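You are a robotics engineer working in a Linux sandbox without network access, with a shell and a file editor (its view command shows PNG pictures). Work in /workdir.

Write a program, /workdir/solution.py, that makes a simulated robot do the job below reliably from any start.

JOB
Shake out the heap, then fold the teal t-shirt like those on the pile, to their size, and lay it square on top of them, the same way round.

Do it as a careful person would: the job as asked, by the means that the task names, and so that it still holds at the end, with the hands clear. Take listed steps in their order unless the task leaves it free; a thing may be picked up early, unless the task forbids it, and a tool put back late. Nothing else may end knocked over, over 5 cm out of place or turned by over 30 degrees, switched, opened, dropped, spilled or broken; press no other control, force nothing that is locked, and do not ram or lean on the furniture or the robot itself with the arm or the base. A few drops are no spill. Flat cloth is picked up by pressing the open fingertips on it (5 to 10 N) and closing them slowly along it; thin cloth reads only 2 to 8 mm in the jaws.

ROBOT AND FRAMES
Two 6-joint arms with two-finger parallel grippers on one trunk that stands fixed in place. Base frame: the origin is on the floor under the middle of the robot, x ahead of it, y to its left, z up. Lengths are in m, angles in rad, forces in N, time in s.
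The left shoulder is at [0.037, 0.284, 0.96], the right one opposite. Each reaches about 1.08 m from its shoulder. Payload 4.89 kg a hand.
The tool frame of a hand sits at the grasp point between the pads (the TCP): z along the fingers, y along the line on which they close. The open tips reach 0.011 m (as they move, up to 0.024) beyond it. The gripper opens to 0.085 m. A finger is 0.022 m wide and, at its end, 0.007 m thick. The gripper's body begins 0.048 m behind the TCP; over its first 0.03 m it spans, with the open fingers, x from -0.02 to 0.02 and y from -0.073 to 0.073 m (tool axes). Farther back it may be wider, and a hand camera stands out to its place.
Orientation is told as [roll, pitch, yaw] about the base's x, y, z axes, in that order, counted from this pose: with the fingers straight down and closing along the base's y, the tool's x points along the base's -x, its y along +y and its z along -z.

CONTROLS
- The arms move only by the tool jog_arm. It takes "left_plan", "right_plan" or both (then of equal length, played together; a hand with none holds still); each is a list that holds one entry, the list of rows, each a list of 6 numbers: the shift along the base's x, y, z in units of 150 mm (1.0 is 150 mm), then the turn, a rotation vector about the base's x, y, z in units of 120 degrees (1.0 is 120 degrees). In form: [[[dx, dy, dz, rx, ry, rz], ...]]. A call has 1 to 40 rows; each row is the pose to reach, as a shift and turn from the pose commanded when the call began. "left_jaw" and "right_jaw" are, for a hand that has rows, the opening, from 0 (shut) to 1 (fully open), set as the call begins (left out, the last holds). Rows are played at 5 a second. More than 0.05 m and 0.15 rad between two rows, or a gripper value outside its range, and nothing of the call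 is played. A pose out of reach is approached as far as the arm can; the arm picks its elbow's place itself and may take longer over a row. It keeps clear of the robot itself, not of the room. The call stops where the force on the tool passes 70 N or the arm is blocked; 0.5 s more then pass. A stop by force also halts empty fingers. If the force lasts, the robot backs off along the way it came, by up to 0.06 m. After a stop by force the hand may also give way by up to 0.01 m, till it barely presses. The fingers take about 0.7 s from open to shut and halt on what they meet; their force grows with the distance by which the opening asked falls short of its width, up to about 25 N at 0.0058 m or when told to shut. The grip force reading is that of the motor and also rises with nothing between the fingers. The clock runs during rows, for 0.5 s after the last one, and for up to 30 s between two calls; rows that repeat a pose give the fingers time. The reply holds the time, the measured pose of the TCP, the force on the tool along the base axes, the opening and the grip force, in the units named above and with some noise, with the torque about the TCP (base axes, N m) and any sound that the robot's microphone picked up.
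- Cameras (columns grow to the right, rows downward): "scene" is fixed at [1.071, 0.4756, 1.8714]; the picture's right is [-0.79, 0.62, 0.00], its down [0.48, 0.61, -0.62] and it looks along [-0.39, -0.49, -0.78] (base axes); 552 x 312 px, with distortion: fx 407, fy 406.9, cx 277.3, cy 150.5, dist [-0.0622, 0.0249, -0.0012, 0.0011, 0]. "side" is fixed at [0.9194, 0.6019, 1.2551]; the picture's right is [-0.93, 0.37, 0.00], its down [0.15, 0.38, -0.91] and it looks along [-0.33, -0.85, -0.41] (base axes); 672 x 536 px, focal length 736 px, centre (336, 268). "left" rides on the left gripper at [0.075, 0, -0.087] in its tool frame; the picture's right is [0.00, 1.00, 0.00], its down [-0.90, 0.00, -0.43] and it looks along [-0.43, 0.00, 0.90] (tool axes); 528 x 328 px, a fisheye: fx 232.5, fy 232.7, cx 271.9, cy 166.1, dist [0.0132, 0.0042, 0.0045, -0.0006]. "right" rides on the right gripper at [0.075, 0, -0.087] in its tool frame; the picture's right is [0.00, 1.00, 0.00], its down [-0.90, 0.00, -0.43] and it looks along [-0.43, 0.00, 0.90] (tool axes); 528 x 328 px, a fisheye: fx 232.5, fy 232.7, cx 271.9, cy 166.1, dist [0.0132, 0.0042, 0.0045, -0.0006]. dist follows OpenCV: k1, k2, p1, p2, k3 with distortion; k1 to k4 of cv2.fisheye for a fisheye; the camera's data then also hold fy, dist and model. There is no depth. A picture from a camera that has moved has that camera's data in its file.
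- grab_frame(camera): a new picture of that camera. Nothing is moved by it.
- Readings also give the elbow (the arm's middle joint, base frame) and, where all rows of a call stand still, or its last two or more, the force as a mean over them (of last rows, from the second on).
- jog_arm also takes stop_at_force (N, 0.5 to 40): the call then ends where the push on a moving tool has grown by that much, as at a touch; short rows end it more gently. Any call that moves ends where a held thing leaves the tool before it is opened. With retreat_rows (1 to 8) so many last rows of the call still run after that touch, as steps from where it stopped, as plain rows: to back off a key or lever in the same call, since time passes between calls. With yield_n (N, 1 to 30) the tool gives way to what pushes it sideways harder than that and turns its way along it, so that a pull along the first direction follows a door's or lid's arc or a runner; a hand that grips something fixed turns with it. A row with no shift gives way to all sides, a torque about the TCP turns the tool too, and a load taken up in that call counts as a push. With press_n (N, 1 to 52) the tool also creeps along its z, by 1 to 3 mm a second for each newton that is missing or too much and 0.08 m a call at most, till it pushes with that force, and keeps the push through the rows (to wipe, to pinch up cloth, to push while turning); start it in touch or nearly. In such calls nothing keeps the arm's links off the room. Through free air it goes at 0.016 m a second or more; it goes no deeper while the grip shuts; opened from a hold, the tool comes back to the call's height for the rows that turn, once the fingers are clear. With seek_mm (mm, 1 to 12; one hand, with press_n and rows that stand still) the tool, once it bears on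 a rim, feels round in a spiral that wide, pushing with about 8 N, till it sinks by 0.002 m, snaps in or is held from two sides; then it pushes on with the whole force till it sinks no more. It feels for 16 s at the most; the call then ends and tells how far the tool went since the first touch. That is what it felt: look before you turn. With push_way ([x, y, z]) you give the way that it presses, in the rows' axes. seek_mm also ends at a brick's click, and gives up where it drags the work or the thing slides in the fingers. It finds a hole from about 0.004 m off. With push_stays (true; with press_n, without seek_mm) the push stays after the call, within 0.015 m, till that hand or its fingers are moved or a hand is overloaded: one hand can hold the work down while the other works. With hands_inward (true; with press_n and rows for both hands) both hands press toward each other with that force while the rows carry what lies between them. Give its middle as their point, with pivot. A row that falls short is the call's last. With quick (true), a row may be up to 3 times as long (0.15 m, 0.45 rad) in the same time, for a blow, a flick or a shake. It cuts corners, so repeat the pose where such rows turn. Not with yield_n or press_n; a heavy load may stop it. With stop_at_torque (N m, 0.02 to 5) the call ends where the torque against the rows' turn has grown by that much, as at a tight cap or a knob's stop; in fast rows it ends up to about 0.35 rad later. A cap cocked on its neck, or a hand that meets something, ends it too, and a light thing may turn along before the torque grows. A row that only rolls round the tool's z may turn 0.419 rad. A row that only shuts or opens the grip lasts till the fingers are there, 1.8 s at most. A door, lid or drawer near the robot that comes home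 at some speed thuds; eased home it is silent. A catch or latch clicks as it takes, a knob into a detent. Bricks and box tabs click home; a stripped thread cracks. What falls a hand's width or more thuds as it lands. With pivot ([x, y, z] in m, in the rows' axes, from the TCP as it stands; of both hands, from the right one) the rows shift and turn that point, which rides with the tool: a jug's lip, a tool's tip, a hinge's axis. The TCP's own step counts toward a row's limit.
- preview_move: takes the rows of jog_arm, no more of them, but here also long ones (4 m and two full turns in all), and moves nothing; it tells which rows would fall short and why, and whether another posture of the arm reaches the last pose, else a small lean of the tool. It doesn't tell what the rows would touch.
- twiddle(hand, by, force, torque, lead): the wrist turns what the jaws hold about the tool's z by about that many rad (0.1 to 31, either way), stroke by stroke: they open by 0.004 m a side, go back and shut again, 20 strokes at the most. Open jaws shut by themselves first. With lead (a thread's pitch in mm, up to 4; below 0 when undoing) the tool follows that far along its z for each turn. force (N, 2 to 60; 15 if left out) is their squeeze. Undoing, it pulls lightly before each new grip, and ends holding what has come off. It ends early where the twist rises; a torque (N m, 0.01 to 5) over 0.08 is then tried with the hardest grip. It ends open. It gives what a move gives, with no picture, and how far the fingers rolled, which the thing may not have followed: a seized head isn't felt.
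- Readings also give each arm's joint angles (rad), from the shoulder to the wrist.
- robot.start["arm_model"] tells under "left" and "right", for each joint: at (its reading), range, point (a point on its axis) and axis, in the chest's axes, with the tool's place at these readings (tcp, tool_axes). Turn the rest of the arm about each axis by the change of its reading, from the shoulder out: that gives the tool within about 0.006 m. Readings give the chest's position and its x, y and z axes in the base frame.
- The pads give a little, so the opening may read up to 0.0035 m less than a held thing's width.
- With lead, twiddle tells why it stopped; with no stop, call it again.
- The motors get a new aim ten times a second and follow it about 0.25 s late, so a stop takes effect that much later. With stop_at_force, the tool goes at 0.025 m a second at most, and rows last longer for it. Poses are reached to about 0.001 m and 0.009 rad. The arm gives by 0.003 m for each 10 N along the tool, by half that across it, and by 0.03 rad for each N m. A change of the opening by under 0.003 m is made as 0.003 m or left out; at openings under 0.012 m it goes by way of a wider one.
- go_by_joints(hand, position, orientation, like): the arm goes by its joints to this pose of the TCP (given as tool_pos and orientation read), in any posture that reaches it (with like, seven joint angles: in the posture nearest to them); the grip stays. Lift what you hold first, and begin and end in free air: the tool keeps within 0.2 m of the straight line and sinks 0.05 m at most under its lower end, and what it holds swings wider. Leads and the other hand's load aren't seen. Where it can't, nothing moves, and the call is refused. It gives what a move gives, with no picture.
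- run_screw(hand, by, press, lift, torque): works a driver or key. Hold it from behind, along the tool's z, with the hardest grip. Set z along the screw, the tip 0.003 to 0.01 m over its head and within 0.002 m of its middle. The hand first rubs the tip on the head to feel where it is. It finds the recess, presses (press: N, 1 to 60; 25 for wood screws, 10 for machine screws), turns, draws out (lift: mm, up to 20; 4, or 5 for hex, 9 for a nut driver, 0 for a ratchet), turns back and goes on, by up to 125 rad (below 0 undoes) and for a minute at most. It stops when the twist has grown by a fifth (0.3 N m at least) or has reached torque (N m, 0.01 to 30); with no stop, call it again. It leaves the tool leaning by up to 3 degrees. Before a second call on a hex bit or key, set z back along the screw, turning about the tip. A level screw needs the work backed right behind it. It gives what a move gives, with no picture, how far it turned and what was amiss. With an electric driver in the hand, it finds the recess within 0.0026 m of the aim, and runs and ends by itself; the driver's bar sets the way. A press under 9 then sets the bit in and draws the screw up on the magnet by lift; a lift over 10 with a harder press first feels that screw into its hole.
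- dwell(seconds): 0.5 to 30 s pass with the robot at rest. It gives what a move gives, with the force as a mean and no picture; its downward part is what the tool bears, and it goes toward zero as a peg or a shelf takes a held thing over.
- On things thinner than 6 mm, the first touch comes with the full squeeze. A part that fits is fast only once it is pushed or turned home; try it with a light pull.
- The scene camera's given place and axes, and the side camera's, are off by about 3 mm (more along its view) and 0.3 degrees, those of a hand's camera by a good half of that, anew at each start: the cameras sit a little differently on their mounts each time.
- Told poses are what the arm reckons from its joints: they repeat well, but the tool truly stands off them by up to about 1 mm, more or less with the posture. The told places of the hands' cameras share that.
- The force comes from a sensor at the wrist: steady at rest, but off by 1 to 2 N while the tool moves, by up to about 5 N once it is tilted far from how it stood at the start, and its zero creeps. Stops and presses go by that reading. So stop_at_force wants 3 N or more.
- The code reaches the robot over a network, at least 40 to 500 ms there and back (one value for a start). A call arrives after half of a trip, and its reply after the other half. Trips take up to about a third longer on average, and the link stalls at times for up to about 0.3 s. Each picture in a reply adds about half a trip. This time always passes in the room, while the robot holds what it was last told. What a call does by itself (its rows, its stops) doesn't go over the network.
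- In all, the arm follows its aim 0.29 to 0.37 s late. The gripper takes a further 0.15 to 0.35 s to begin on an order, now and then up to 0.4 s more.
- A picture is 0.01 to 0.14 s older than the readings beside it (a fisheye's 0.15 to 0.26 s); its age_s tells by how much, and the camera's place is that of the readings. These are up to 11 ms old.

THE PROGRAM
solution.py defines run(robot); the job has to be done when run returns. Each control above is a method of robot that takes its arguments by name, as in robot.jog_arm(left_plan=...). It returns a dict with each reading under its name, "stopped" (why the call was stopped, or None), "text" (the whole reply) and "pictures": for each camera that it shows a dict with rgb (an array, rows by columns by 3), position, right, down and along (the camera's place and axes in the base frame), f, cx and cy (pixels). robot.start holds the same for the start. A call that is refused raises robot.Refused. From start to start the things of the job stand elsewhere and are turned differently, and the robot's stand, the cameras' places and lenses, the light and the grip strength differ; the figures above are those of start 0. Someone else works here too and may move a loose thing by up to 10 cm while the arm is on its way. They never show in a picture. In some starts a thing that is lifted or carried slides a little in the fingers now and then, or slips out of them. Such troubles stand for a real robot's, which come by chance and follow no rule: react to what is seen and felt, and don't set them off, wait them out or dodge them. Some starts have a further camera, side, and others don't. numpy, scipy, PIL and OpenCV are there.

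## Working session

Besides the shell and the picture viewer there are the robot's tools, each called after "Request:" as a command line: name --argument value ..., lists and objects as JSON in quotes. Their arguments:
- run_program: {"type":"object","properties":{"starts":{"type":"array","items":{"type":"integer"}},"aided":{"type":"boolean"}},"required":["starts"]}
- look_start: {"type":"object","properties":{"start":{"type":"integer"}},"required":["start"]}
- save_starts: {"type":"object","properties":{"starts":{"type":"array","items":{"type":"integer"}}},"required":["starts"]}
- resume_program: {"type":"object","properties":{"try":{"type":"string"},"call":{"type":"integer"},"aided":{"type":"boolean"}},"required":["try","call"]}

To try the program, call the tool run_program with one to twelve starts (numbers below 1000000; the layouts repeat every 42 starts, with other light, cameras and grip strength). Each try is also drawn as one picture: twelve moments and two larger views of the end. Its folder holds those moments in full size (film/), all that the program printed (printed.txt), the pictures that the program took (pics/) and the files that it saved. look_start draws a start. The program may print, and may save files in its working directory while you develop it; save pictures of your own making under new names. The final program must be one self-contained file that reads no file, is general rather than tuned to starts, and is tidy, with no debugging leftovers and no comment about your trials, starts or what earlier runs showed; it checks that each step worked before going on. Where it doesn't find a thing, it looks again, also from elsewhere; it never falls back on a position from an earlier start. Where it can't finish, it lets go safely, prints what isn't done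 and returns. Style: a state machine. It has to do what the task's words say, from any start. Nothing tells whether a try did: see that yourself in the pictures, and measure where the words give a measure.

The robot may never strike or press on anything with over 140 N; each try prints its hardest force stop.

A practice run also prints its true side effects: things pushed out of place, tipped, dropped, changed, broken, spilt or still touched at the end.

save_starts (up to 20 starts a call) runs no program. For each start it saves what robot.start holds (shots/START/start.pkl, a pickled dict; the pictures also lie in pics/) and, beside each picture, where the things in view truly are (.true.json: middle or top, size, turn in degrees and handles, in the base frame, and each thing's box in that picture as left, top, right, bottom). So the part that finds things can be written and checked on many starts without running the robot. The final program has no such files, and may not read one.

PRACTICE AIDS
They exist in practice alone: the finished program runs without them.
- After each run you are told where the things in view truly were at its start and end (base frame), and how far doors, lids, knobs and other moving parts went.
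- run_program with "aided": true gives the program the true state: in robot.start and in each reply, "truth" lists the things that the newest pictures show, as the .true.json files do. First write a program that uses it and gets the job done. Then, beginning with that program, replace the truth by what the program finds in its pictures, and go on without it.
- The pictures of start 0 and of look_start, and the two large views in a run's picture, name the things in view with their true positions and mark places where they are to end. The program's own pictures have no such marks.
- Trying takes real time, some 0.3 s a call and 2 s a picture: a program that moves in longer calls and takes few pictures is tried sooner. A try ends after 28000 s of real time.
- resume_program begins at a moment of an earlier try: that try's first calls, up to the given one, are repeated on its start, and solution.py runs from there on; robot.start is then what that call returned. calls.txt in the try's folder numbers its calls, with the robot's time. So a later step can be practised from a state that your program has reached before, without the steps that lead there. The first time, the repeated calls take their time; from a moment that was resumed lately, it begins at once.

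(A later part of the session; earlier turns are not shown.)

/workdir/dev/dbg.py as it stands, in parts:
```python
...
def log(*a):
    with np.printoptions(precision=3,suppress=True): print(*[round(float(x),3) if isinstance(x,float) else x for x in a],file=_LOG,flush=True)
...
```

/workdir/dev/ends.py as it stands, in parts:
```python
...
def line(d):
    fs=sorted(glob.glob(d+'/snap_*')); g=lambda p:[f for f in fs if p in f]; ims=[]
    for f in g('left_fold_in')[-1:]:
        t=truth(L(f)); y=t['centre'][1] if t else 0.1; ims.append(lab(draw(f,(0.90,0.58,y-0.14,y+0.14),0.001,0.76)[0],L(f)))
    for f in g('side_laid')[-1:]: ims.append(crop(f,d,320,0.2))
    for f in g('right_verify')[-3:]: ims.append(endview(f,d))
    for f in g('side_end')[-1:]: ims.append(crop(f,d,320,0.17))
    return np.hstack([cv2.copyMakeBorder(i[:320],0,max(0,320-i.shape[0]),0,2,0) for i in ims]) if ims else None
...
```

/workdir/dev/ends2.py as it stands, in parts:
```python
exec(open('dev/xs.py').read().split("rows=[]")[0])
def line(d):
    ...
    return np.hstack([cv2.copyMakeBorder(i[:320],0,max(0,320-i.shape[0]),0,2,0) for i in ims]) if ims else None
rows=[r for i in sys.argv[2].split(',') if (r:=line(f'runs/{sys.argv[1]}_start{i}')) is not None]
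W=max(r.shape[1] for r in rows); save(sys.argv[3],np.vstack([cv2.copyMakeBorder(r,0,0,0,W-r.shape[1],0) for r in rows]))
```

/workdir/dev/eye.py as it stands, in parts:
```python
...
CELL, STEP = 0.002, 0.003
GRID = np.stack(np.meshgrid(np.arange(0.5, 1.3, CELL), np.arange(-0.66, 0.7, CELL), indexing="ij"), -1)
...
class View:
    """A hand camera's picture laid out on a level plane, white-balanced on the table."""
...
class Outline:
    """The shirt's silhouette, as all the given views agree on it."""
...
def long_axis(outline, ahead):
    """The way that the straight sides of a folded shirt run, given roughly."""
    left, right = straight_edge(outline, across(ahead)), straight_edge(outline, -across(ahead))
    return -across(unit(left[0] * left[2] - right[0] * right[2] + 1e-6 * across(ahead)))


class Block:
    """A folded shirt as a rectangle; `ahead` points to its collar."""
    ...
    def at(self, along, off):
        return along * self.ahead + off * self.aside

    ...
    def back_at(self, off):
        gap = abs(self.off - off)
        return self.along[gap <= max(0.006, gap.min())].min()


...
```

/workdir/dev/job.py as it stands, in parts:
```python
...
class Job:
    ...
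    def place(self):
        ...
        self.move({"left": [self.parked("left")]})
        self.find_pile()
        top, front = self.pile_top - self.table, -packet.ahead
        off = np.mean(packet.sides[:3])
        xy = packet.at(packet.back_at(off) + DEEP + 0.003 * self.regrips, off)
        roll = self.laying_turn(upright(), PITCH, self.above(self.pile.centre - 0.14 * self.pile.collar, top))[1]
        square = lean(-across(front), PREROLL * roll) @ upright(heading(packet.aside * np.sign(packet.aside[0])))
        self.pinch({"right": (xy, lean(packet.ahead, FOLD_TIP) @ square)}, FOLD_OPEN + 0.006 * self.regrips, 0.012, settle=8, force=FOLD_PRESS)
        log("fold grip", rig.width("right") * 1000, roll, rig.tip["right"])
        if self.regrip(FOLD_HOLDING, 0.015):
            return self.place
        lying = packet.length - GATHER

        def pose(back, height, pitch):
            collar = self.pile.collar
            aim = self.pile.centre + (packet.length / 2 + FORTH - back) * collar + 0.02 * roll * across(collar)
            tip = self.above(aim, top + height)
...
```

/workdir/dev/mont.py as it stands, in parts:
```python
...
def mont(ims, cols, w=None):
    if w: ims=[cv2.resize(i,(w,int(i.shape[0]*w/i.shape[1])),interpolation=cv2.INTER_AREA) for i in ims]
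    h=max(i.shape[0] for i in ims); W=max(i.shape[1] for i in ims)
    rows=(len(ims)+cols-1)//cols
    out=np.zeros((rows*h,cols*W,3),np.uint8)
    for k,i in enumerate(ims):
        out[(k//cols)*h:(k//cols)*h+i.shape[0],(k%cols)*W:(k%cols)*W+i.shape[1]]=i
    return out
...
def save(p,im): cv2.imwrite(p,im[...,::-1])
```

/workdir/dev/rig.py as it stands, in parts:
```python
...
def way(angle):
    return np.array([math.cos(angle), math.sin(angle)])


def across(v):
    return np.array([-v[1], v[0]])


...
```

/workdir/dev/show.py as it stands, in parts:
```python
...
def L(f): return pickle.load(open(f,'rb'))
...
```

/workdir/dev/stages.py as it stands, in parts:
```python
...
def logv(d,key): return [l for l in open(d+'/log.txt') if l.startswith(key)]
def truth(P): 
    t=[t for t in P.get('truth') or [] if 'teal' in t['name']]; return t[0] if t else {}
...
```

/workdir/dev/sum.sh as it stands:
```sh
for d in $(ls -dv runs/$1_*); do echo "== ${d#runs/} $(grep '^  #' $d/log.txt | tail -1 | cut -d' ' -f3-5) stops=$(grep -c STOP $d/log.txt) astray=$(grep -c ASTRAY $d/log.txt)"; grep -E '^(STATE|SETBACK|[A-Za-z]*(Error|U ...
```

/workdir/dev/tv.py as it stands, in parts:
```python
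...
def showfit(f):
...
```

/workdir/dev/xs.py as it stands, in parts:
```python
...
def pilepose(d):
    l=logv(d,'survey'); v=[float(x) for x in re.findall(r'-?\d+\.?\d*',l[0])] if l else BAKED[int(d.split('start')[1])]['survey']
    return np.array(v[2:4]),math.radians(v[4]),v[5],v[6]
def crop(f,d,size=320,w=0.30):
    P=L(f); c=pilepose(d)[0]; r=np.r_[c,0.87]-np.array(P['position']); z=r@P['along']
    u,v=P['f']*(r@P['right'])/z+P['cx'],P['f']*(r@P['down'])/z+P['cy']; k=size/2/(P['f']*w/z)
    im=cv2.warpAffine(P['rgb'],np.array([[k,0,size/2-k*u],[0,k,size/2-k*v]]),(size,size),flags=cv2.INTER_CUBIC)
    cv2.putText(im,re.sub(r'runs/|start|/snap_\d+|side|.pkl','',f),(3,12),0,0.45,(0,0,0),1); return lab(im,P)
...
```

View /workdir/view/t.png

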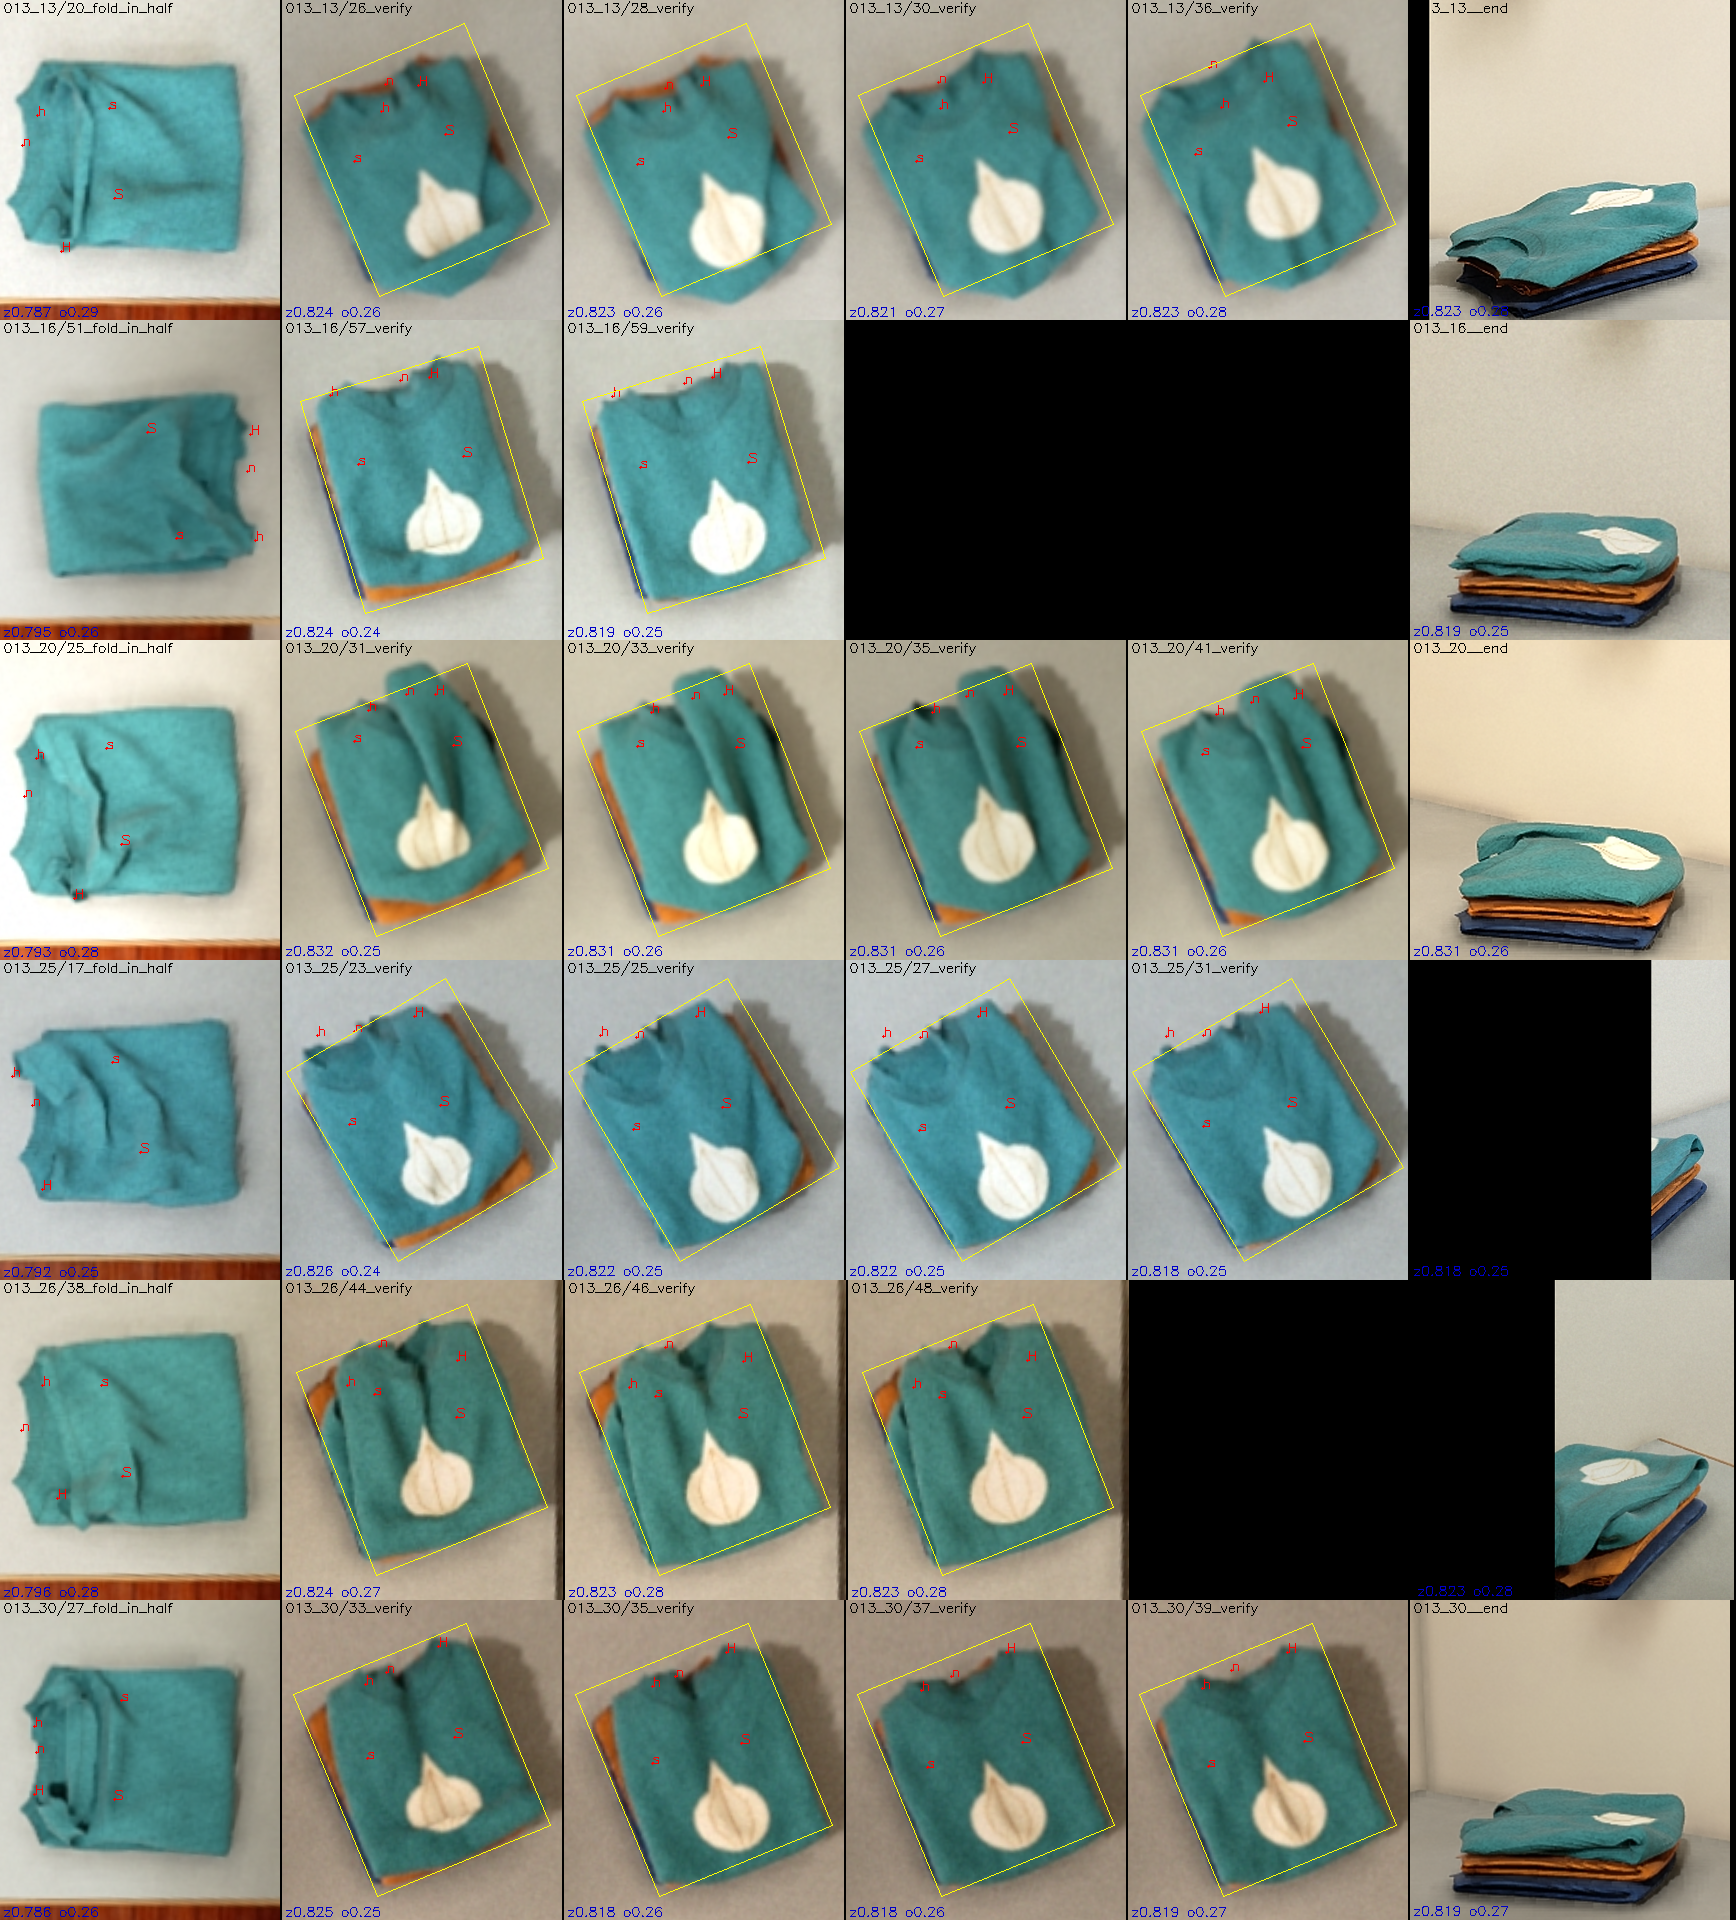

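View /workdir/view/t2.png

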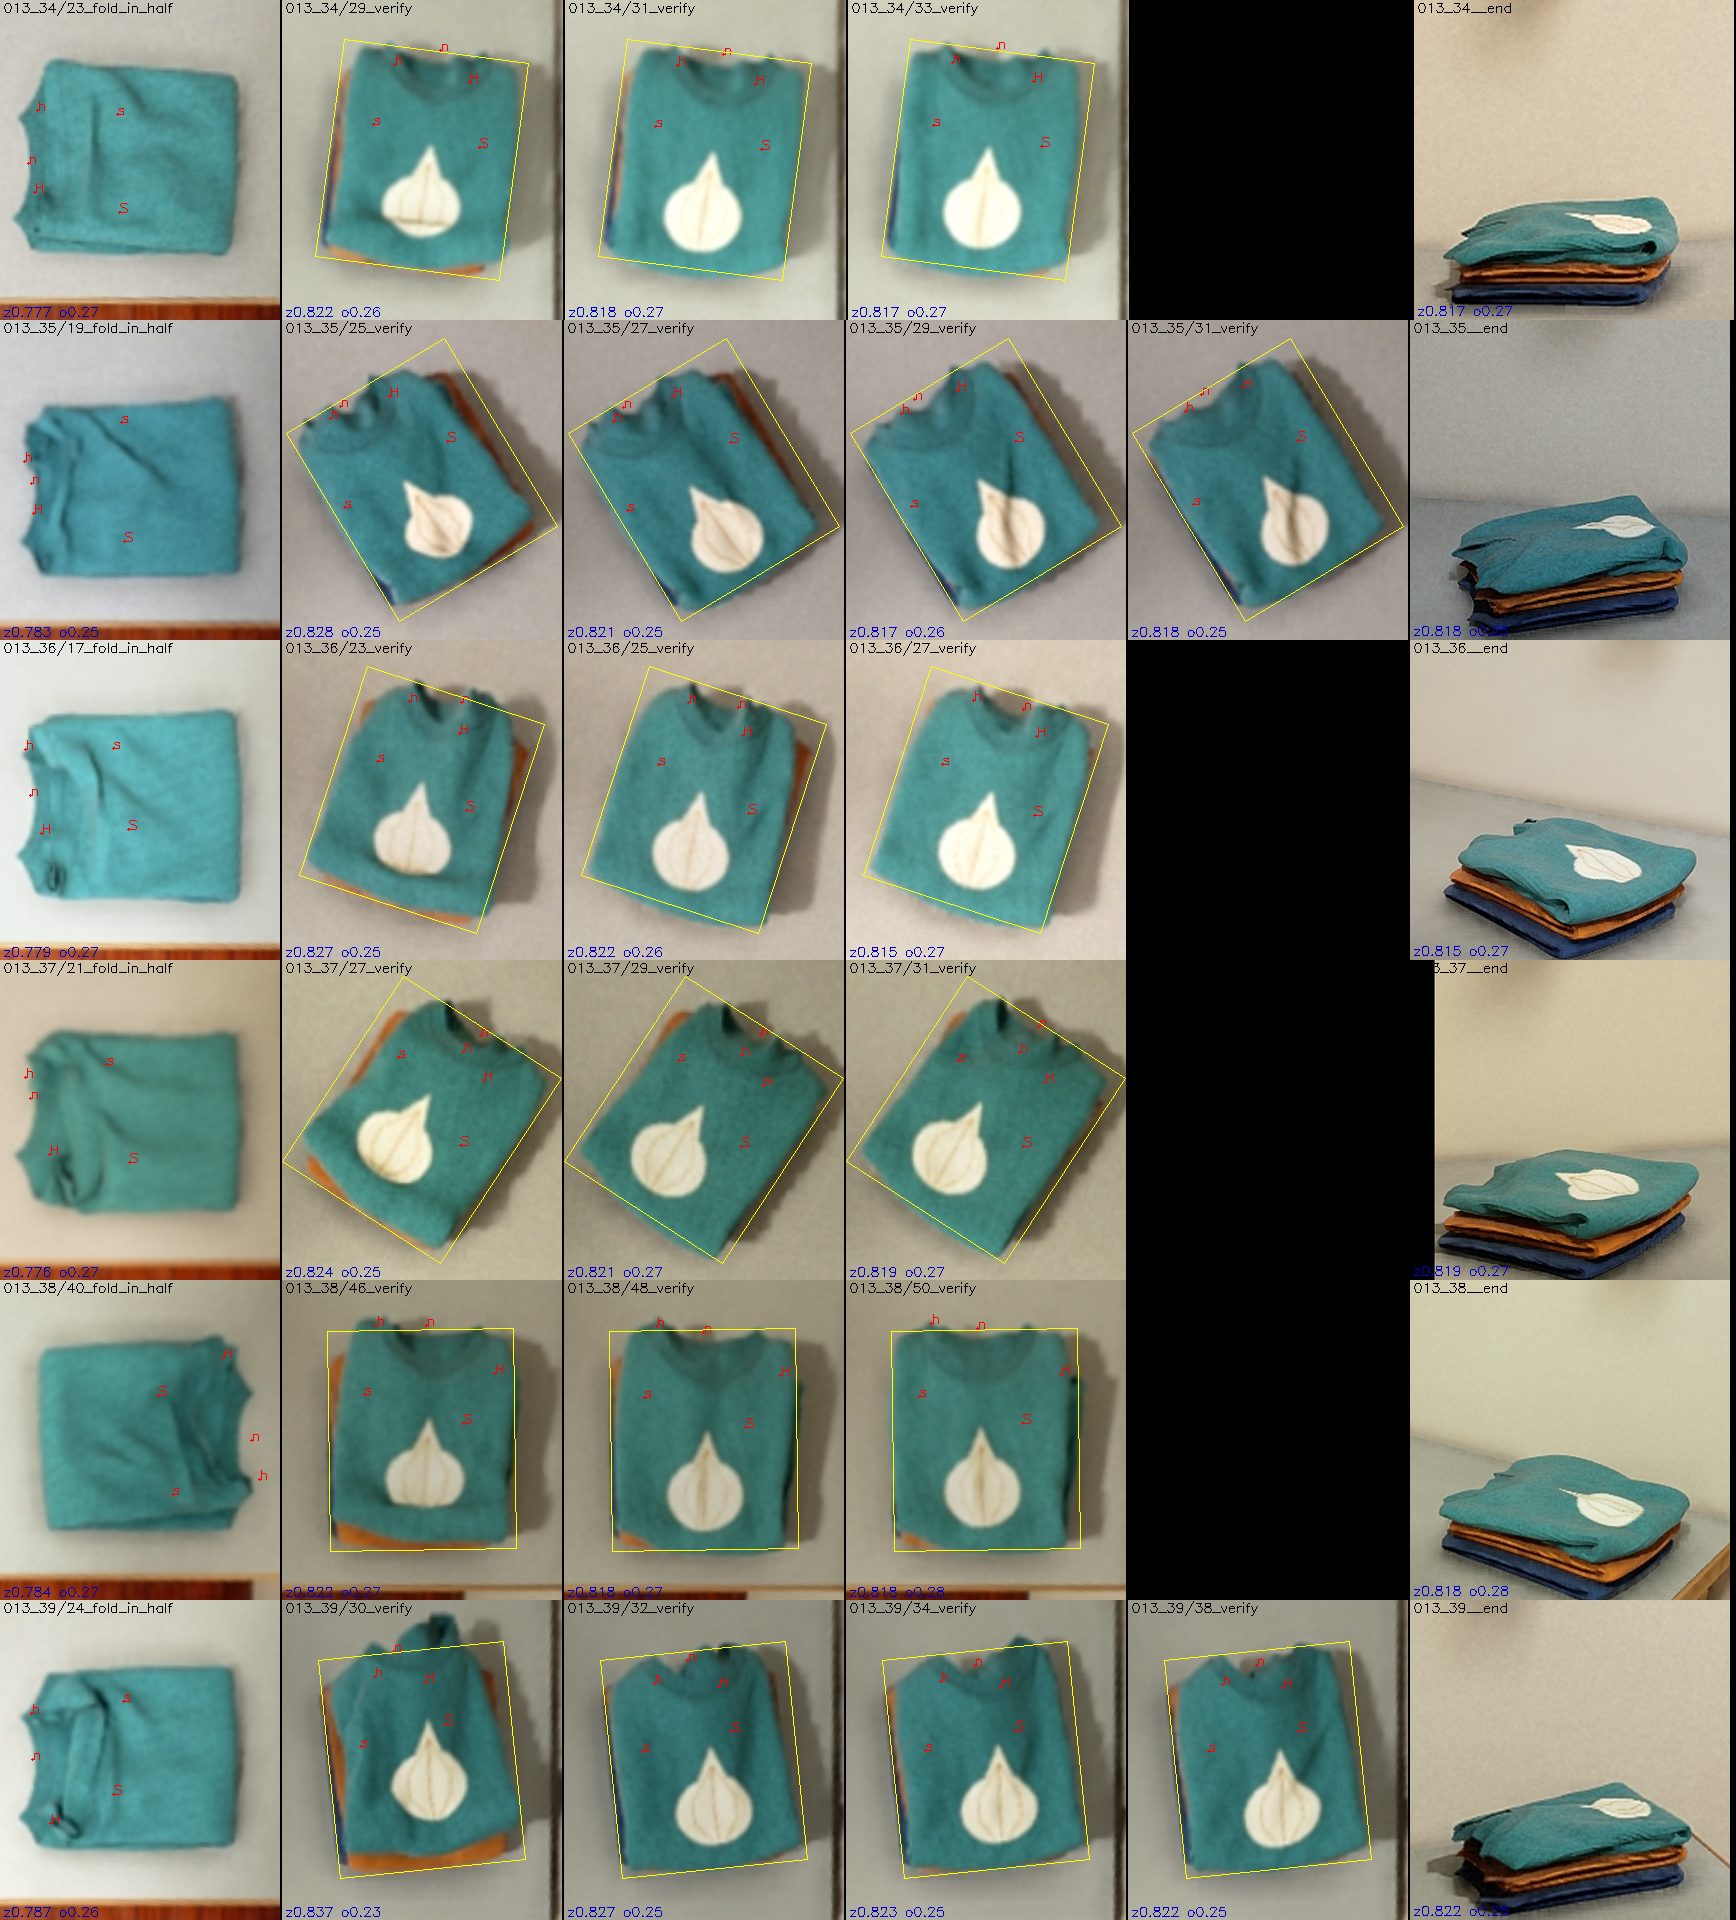

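```bash
cd /workdir && cat dev/tv.py | head -30; cat > dev/cr.py <<'EOF'
exec(open('dev/xs.py').read().split("rows=[]")[0])
def crease(v,o,laid):
    body=cv2.erode((o.mask&v.teal).astype('u1'),np.ones((5,5)))>0
    body&=cv2.dilate(o.print.astype('u1'),np.ones((9,9)))==0
    light=np.log(v.rgb.sum(-1)+0.02).astype('f4'); w=body.astype('f4')
    blur=lambda s:cv2.GaussianBlur(light*w,(0,0),s)/(cv2.GaussianBlur(w,(0,0),s)+1e-6)
    dark=(blur(5)-blur(1))*w
    al,of=GRID@laid.ahead,GRID@laid.aside
    zone=body&(al>laid.back+0.018)&(al<laid.front-0.062)&(of>laid.right+0.015)&(of<laid.left-0.015)
    return dark,zone
items=[]
for d in sorted(glob.glob('runs/01[23]_start*')):
    fs=sorted(glob.glob(d+'/snap_*right_verify*'))
    for f in fs[-1:]:
        c,a,l,w=pilepose(d); P=L(f); v=View(P,0.791); o=Outline([v]); ax=long_axis(o,way(a)); b=Block(o,ax)
        dark,zone=crease(v,o,b); m=np.percentile(dark[zone],99); 
        u,vv=np.meshgrid(np.arange(-0.115,0.115,0.001),np.arange(0.14,-0.14,-0.001))
        Q=c+vv[...,None]*way(a)-u[...,None]*across(way(a)); mx,my=((Q[...,1]+.66)/CELL).astype('f4'),((Q[...,0]-.5)/CELL).astype('f4')
        im=cv2.remap(np.clip(v.rgb*190,0,255).astype('u1'),mx,my,1)
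        hull=cv2.contourArea(cv2.convexHull(o.points.astype('f4')))
        corners=[min(np.linalg.norm(o.points-b.at(al,of),axis=1)) for al in (np.median([b.back_at(x) for x in np.linspace(b.right+.02,b.left-.02,7)]),b.front-0.015) for of in (b.left,b.right)]
        backs=np.array([b.back_at(x) for x in np.linspace(b.right+.02,b.left-.02,9)])
        for k,t in enumerate((f"{d[5:8]}_{d[14:]} c{m:.3f} z{truth(P)['top_z']:.3f}",f"f{b.fill:.3f} h{hull/b.length/b.width:.3f} b{np.ptp(backs)*1000:.0f} s{np.ptp(b.sides,axis=0).max()*1000:.0f}")): cv2.putText(im,t,(2,12+260*k),0,0.42,(255,0,0),1)
        items.append((m,im))
items.sort(key=lambda x:x[0]); save('view/t.png',mont([i[1] for i in items],8))
EOF
python3 dev/cr.py
```

```text
exec(open('dev/show.py').read()); exec(open('dev/rig.py').read()); exec(open('dev/eye.py').read())
import re,time
def views(f,z=0.745):
    n=int(re.search(r'snap_(\d+)',f)[1]); g=glob.glob(f.replace(f'snap_{n:03d}_left',f'snap_{n+1:03d}_right'))
    return [View(L(x),z) for x in [f]+(g if '_left' in f else [])]
def draw(f,box=(1.08,0.55,-0.25,0.45),res=0.002,z=0.745):
    P=L(f); x1,x0,y0,y1=box; im=topdown(P,z,x0,x1,y0,y1,res); px=lambda p:(int((y1-p[1])/res),int((x1-p[0])/res))
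    for t in P.get('truth') or []:
        if 'teal' in t['name']:
            for k,c in enumerate(t['own_corners']+[t['neck']]): cv2.putText(im,'hHsSn'[k],px(c),0,0.45,(255,0,0),1); cv2.circle(im,px(c),1,(255,0,0),-1)
    cv2.putText(im,re.sub(r'runs/|start|snap_0|left_|right_|.pkl','',f),(3,12),0,0.45,(0,0,0),1)
    return im,px
def showfit(f):
    im,px=draw(f); o=Outline(views(f))
    if not o.found(): return im
    for p in o.points[::2]: im[min(max(px(p)[1],0),im.shape[0]-1),min(max(px(p)[0],0),im.shape[1]-1)]=(255,255,0)
    F=[x for x in o.flanks() if x.misfit<5][:2]
    for x,c in zip(F,((255,0,255),(0,0,255))):
        cv2.polylines(im,[np.int32([px(x.tip),px(x.armpit),px(x.hem)])],False,c,1); cv2.circle(im,px(x.tip),4,c,1)
    cv2.putText(im,' '.join(f'{x.misfit:.1f}/{x.side:.2f}' for x in F)+f" p{o.print_area*1e4:.0f} A{o.area:.3f}",(3,26),0,0.42,(0,0,160),1)
    return im
```

View /workdir/view/t.png

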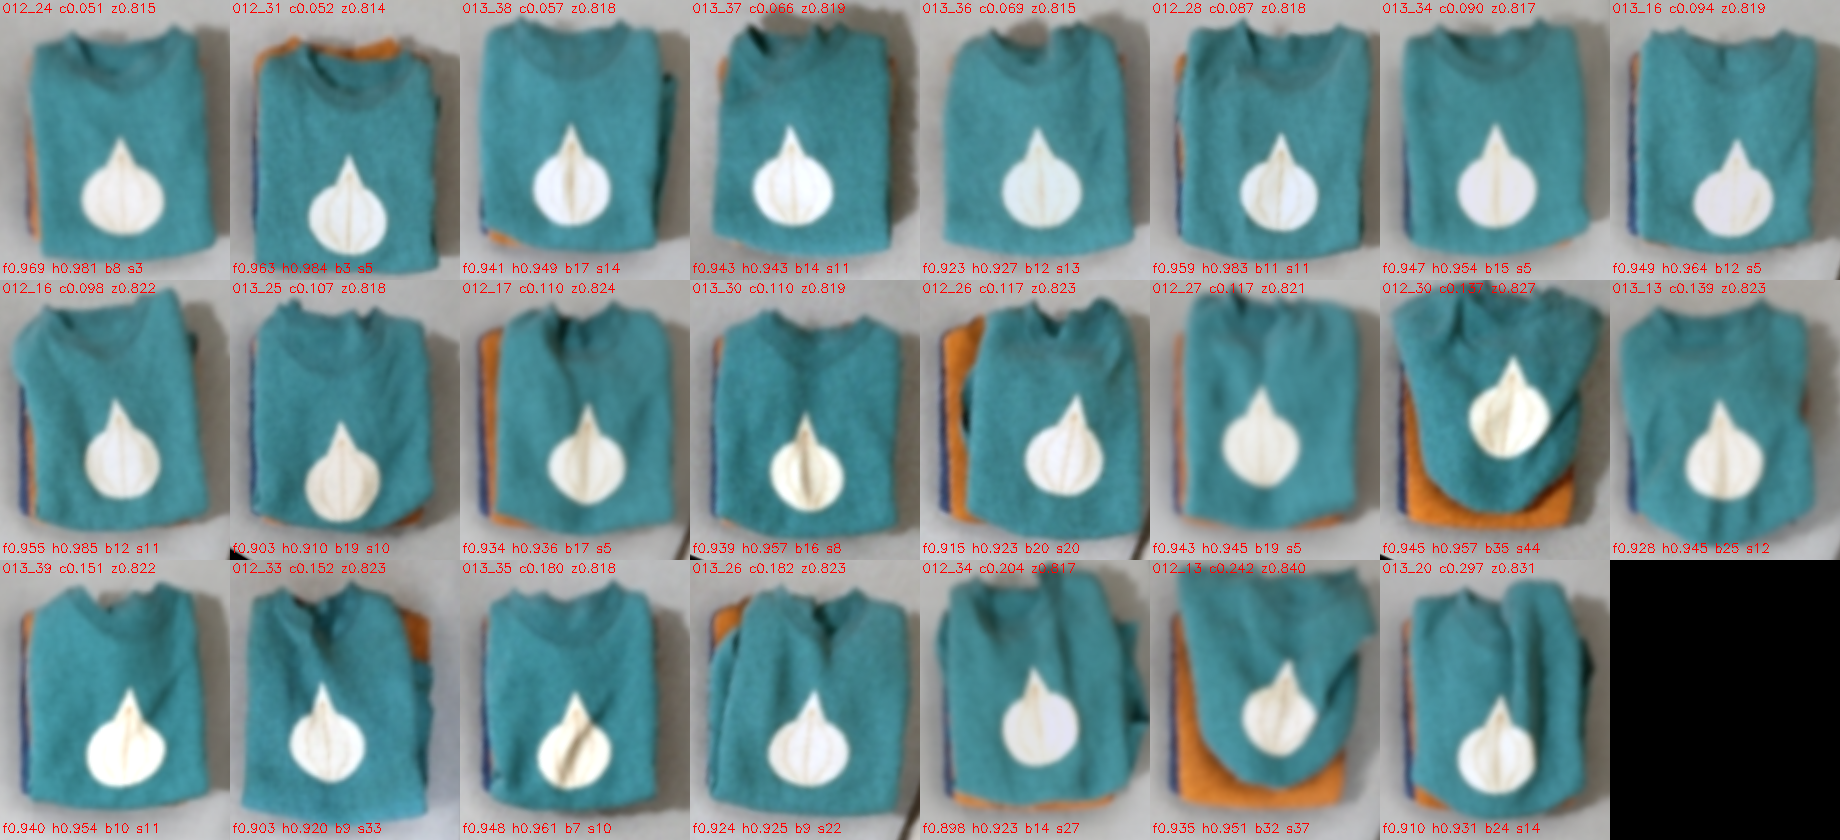

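```bash
cd /workdir && cat > dev/hang.py <<'EOF'
exec(open('dev/xs.py').read().split("rows=[]")[0])
ims=[]
for i in sys.argv[2].split(','):
    d=f'runs/{sys.argv[1]}_start{i}'; fs=sorted(glob.glob(d+'/snap_*')); g=lambda p:[f for f in fs if p in f]
    P=L(g('left_place')[-1]); a=cv2.resize(np.ascontiguousarray(P['rgb'][:200,264:528]),(422,320),interpolation=cv2.INTER_CUBIC); cv2.putText(a,i+' '+logv(d,'fold grip')[-1][10:19],(3,14),0,0.5,(255,0,0),1)
    row=[a]+[crop(f,d,320,0.24) for f in g('side_over')[-1:]+g('side_laid')[-1:]]
    im=np.hstack([r[:320] for r in row]); ims.append(cv2.copyMakeBorder(im,0,0,0,1070-im.shape[1],0))
save(sys.argv[3],mont(ims,2))
EOF
python3 dev/hang.py 013 13,16,20,25,26,30,35,39,34,38 view/t.png
```

```text
(no output)
```

View /workdir/view/t.png

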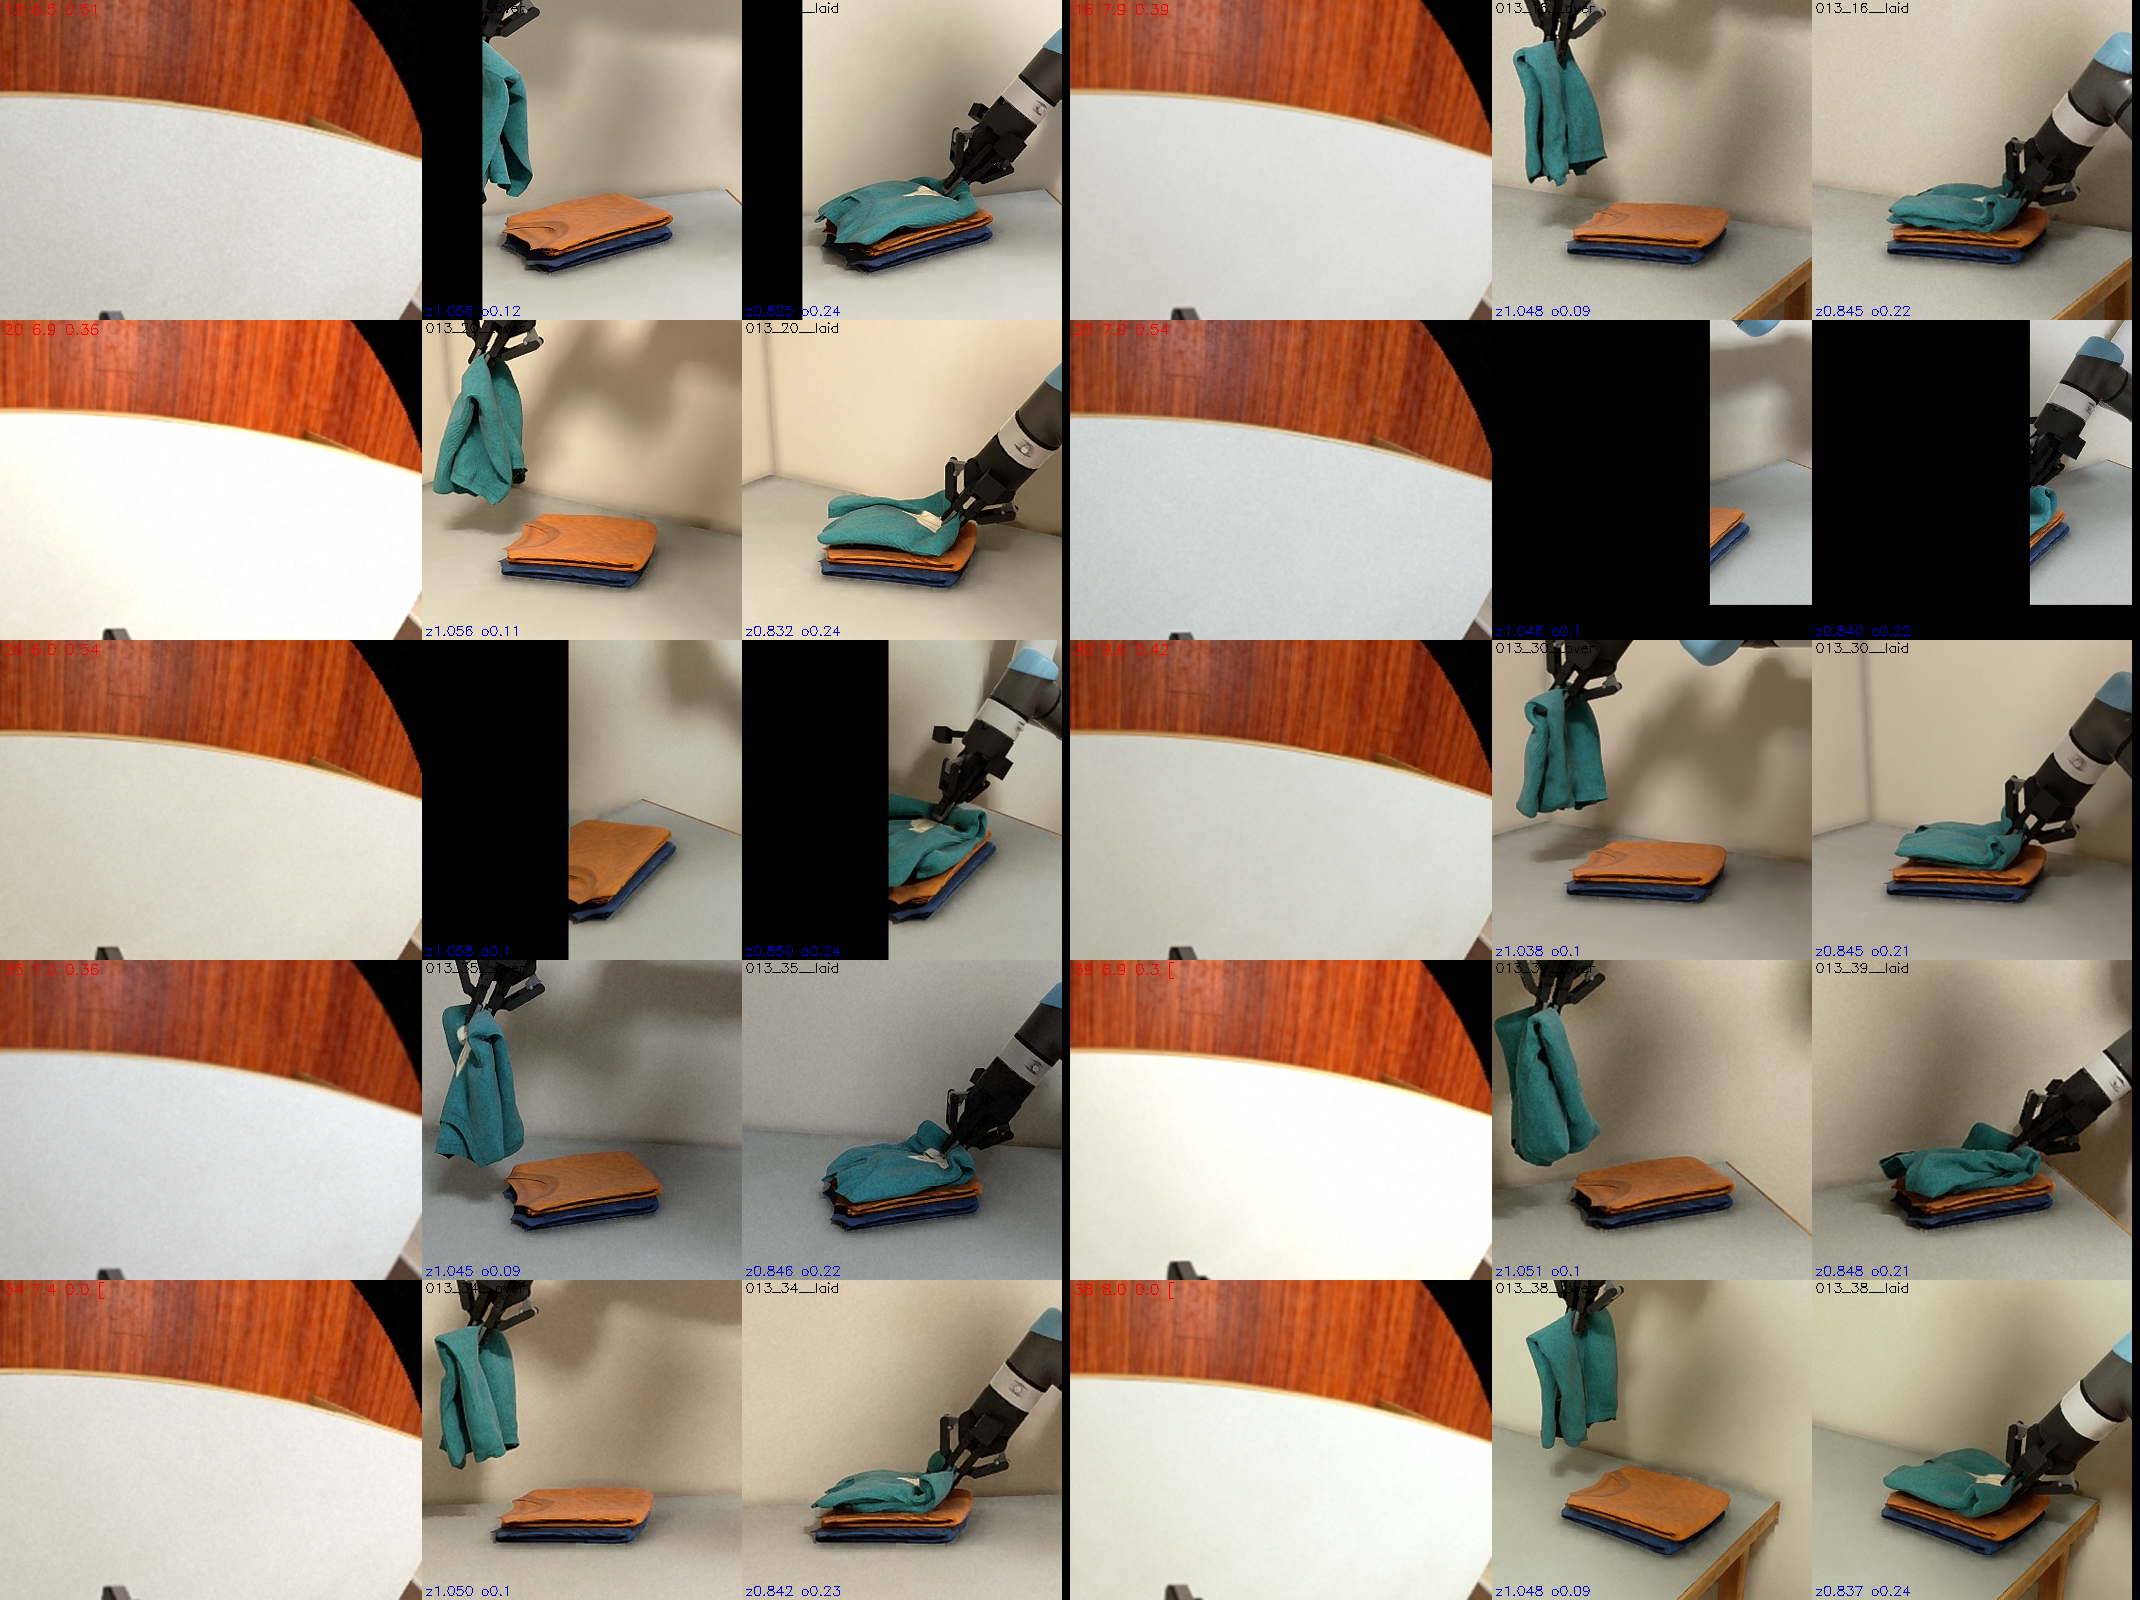

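```bash
cd /workdir && cat dev/ins.py; for s in 16 38 26 37 39; do echo "== $s"; grep -E '^(inspect|flat\?|half folded|strip|STATE (hang|fold_side|string))' runs/013_start$s/log.txt | sed 's/len neck armpit hem size//;s/  */ /g;s/0\.\([0-9]\)/.\1/g' | cut -c1-90 | tr '\n' '|' | sed 's/|STATE/ ->/g' | tr '|' '\n' | tail -22; done
```

```text
exec(open('dev/tv.py').read())
def ins(run,starts,cols=6,pat='left_inspect',skip=1,maxn=99,out='view/t.png'):
    ims=[]
    for i in starts:
        fs=sorted(glob.glob(f'runs/{run}_start{i}/snap_*{pat}*'))[skip:skip+maxn]
        # state before
        log=open(f'runs/{run}_start{i}/log.txt').read().split('\n'); prev={}; st=''
        for l in log:
            if l.startswith('STATE') and 'inspect' not in l: st=l.split()[1]
            if l.startswith('  snap'): prev[int(l.split()[1])]=st
        for f in fs:
            im=showfit(f); n=int(re.search(r'snap_(\d+)',f)[1]); cv2.putText(im,prev[n],(3,im.shape[0]-4),0,0.5,(255,255,255),1); ims.append(im)
    save(out,mont(ims,cols))
if __name__=='__main__': ins(sys.argv[1],sys.argv[2].split(','),int(sys.argv[3]) if len(sys.argv)>3 else 5)
== 16
flat? [ .422 -.994 .3 .171 .16 .245 .243] -> fold_side 168.3
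inspect .0 .107 .0 [.977 .246]
half folded? [.408 .088 .245 .233 .428] -> fold_side 188.1
strip .426 .166 .004 .992 [.164 .166 .166 .164 .166 .164 .164 .168 .168]
inspect .0 .071 .0 [] -> string_out 208.2
inspect .0 .093 .0 [.642 .232]
half folded? [.228 .028 .11 .326 .452] -> hang_by_side 257.5
inspect .0 .128 48.76 [.635 .249 2.171 .174] -> hang_by_side 286.3
inspect .0 .13 49.16 [1.518 .24 1.735 .188] -> hang_by_side 312.9
inspect .0 .13 49.2 [.981 .249 1.834 .178] -> hang_by_side 34.4
inspect .0 .131 48.28 [.877 .25 1.869 .176] -> hang_by_side 37.1
inspect .0 .132 48.8 [1.701 .236 1.98 .174] -> hang_by_side 398.1
inspect .0 .135 47.8 [1.095 .246 1.844 .185] -> hang_by_side 425.6
inspect .0 .138 5.04 [1.109 .25 1.691 .198] -> hang_by_side 452.7
inspect .0 .136 49.24 [1.453 .261 1.814 .192] -> string_out 479.1
inspect .0 .094 .0 [.595 .234] -> hang_by_side 527.2
inspect .0 .124 51.0 [.749 .221 1.05 .218] -> hang_by_side 556.2
inspect .0 .141 .0 [.633 .233 .864 .251]
flat? [ .419 -.999 .28 .151 .168 .241 .255] -> fold_side 584.9
inspect .0 .113 .0 [.448 .249]
half folded? [.399 .088 .261 .242 .438] -> fold_side 603.5
strip .428 .174 .007 .98 [.178 .18 .173 .169 .171 .171 .173 .177 .175]
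== 38
flat? [ .418 -.993 .256 .158 .175 .238 .253] -> fold_side 161.2
inspect .0 .105 .0 [.658 .253]
half folded? [.405 .099 .254 .194 .428] -> hang_by_side 18.3
inspect .0 .142 .0 [.793 .254 1.143 .251]
flat? [ .417 -.994 .263 .161 .172 .239 .254] -> fold_side 205.6
inspect .0 .103 .0 [1.07 .249]
half folded? [.408 .087 .249 .195 .428] -> hang_by_side 224.1
inspect .0 .141 .0 [.652 .249 1.595 .256]
flat? [ .416 -.994 .271 .157 .169 .237 .239] -> fold_side 25.3
inspect .0 .107 .0 [1.181 .254]
half folded? [.408 .094 .254 .205 .43 ] -> hang_by_side 268.8
inspect .0 .14 .0 [.918 .246 1.53 .259]
flat? [ .417 -.997 .267 .156 .168 .235 .243] -> fold_side 294.9
inspect .0 .107 .0 [1.888 .249] -> string_out 313.5
inspect .0 .085 .0 [.989 .251]
half folded? [ .378 .177 .184 -.026 .445] -> hang_by_side 36.1
inspect .0 .13 5.32 [.655 .242 .782 .253] -> hang_by_side 385.0
inspect .0 .142 .0 [.654 .255 .748 .255]
flat? [ .42 -.995 .281 .163 .17 .241 .247] -> fold_side 41.7
inspect .0 .108 .0 [.935 .249]
half folded? [.408 .086 .253 .234 .432] -> fold_side 428.7
strip .423 .171 .008 .984 [.165 .165 .17 .171 .171 .169 .173 .177 .179]
== 26
inspect .0 .027 .0 [] -> string_out 36.9
inspect .0 .087 .0 [1.683 .189] -> string_out 88.8
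inspect .0 .098 1.8 [.893 .221] -> hang_by_side 136.7
inspect .0 .124 .0 [1.338 .196 1.95 .214] -> string_out 163.9
inspect .0 .111 .0 [1.074 .25 2.483 .246] -> hang_by_side 213.5
inspect .0 .142 51.32 [.389 .254 .612 .255] -> hang_by_side 239.9
inspect .0 .142 .0 [.284 .252 1.786 .246]
flat? [ .421 -.998 .297 .165 .163 .246 .218] -> fold_side 266.0
inspect .0 .104 .0 [2.35 .241] -> string_out 285.9
inspect .0 .084 .0 [2.683 .241] -> string_out 334.2
inspect .0 .101 .0 [1.323 .25 2.515 .168] -> hang_by_side 383.8
inspect .0 .138 5.92 [.522 .255 2.773 .28 ] -> hang_by_side 412.1
inspect .0 .142 .0 [.395 .246 .601 .255]
flat? [ .415 -.997 .288 .157 .172 .242 .25 ] -> fold_side 438.4
inspect .0 .108 .0 [.398 .249]
half folded? [.39 .093 .255 .227 .434] -> fold_side 457.9
strip .428 .178 .003 .966 [.168 .176 .18 .182 .18 .176 .178 .178 .176]
== 37
inspect .103 .026 .0 [] -> string_out 34.3
inspect .103 .097 6.64 [.317 .251] -> hang_by_side 101.6
inspect .105 .14 .0 [.322 .251 .602 .262]
flat? [ .423 -.992 .283 .165 .161 .244 .249] -> fold_side 128.9
inspect .103 .097 .0 [.414 .248]
half folded? [.354 .066 .23 .219 .426] -> hang_by_side 146.5
inspect .103 .14 .0 [.743 .248 .754 .249]
flat? [ .415 -.999 .299 .162 .162 .241 .244] -> fold_side 174.1
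inspect .103 .11 .0 [.768 .249]
half folded? [.405 .104 .26 .237 .436] -> fold_side 192.2
strip .425 .174 .004 .978 [.172 .174 .178 .176 .174 .17 .17 .174 .174]
== 39
inspect .0 .026 .48 [] -> string_out 33.8
inspect .0 .09 55.36 [.901 .217] -> hang_by_side 83.4
inspect .0 .132 .0 [.473 .257 1.262 .222]
flat? [ .412 -.993 .279 .17 .152 .246 .232] -> hang_by_side 11.7
inspect .0 .14 54.52 [.357 .246 .501 .255] -> hang_by_side 134.9
inspect .0 .145 .0 [.402 .254 1.171 .248]
flat? [ .422 -.999 .294 .165 .162 .243 .247] -> fold_side 16.4
inspect .0 .104 .0 [.859 .245]
half folded? [.423 .066 .237 .232 .436] -> hang_by_side 178.8
inspect .0 .143 .0 [.66 .244 1.785 .246]
flat? [ .416 -.999 .301 .159 .163 .242 .236] -> fold_side 203.2
inspect .0 .106 .0 [.965 .243]
half folded? [.414 .084 .247 .231 .43 ] -> fold_side 221.3
strip .422 .173 .002 .992 [.168 .172 .174 .174 .174 .172 .172 .174 .174]
```

```bash
cd /workdir && sed -i 's/o.print_area\*1e4/area(o.print)*1e4/' dev/tv.py && python3 - <<'EOF'
exec(open('dev/tv.py').read())
ims=[]
for i,a,b in ((16,4,14),(38,2,12),(26,6,8),(37,3,4),(39,5,6)):
    fs=sorted(glob.glob(f'runs/013_start{i}/snap_*left_inspect*'))[a:b]
    ims+=[showfit(f) for f in fs]
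save('view/t.png',mont(ims,6))
EOF
```

```text
(no output)
```

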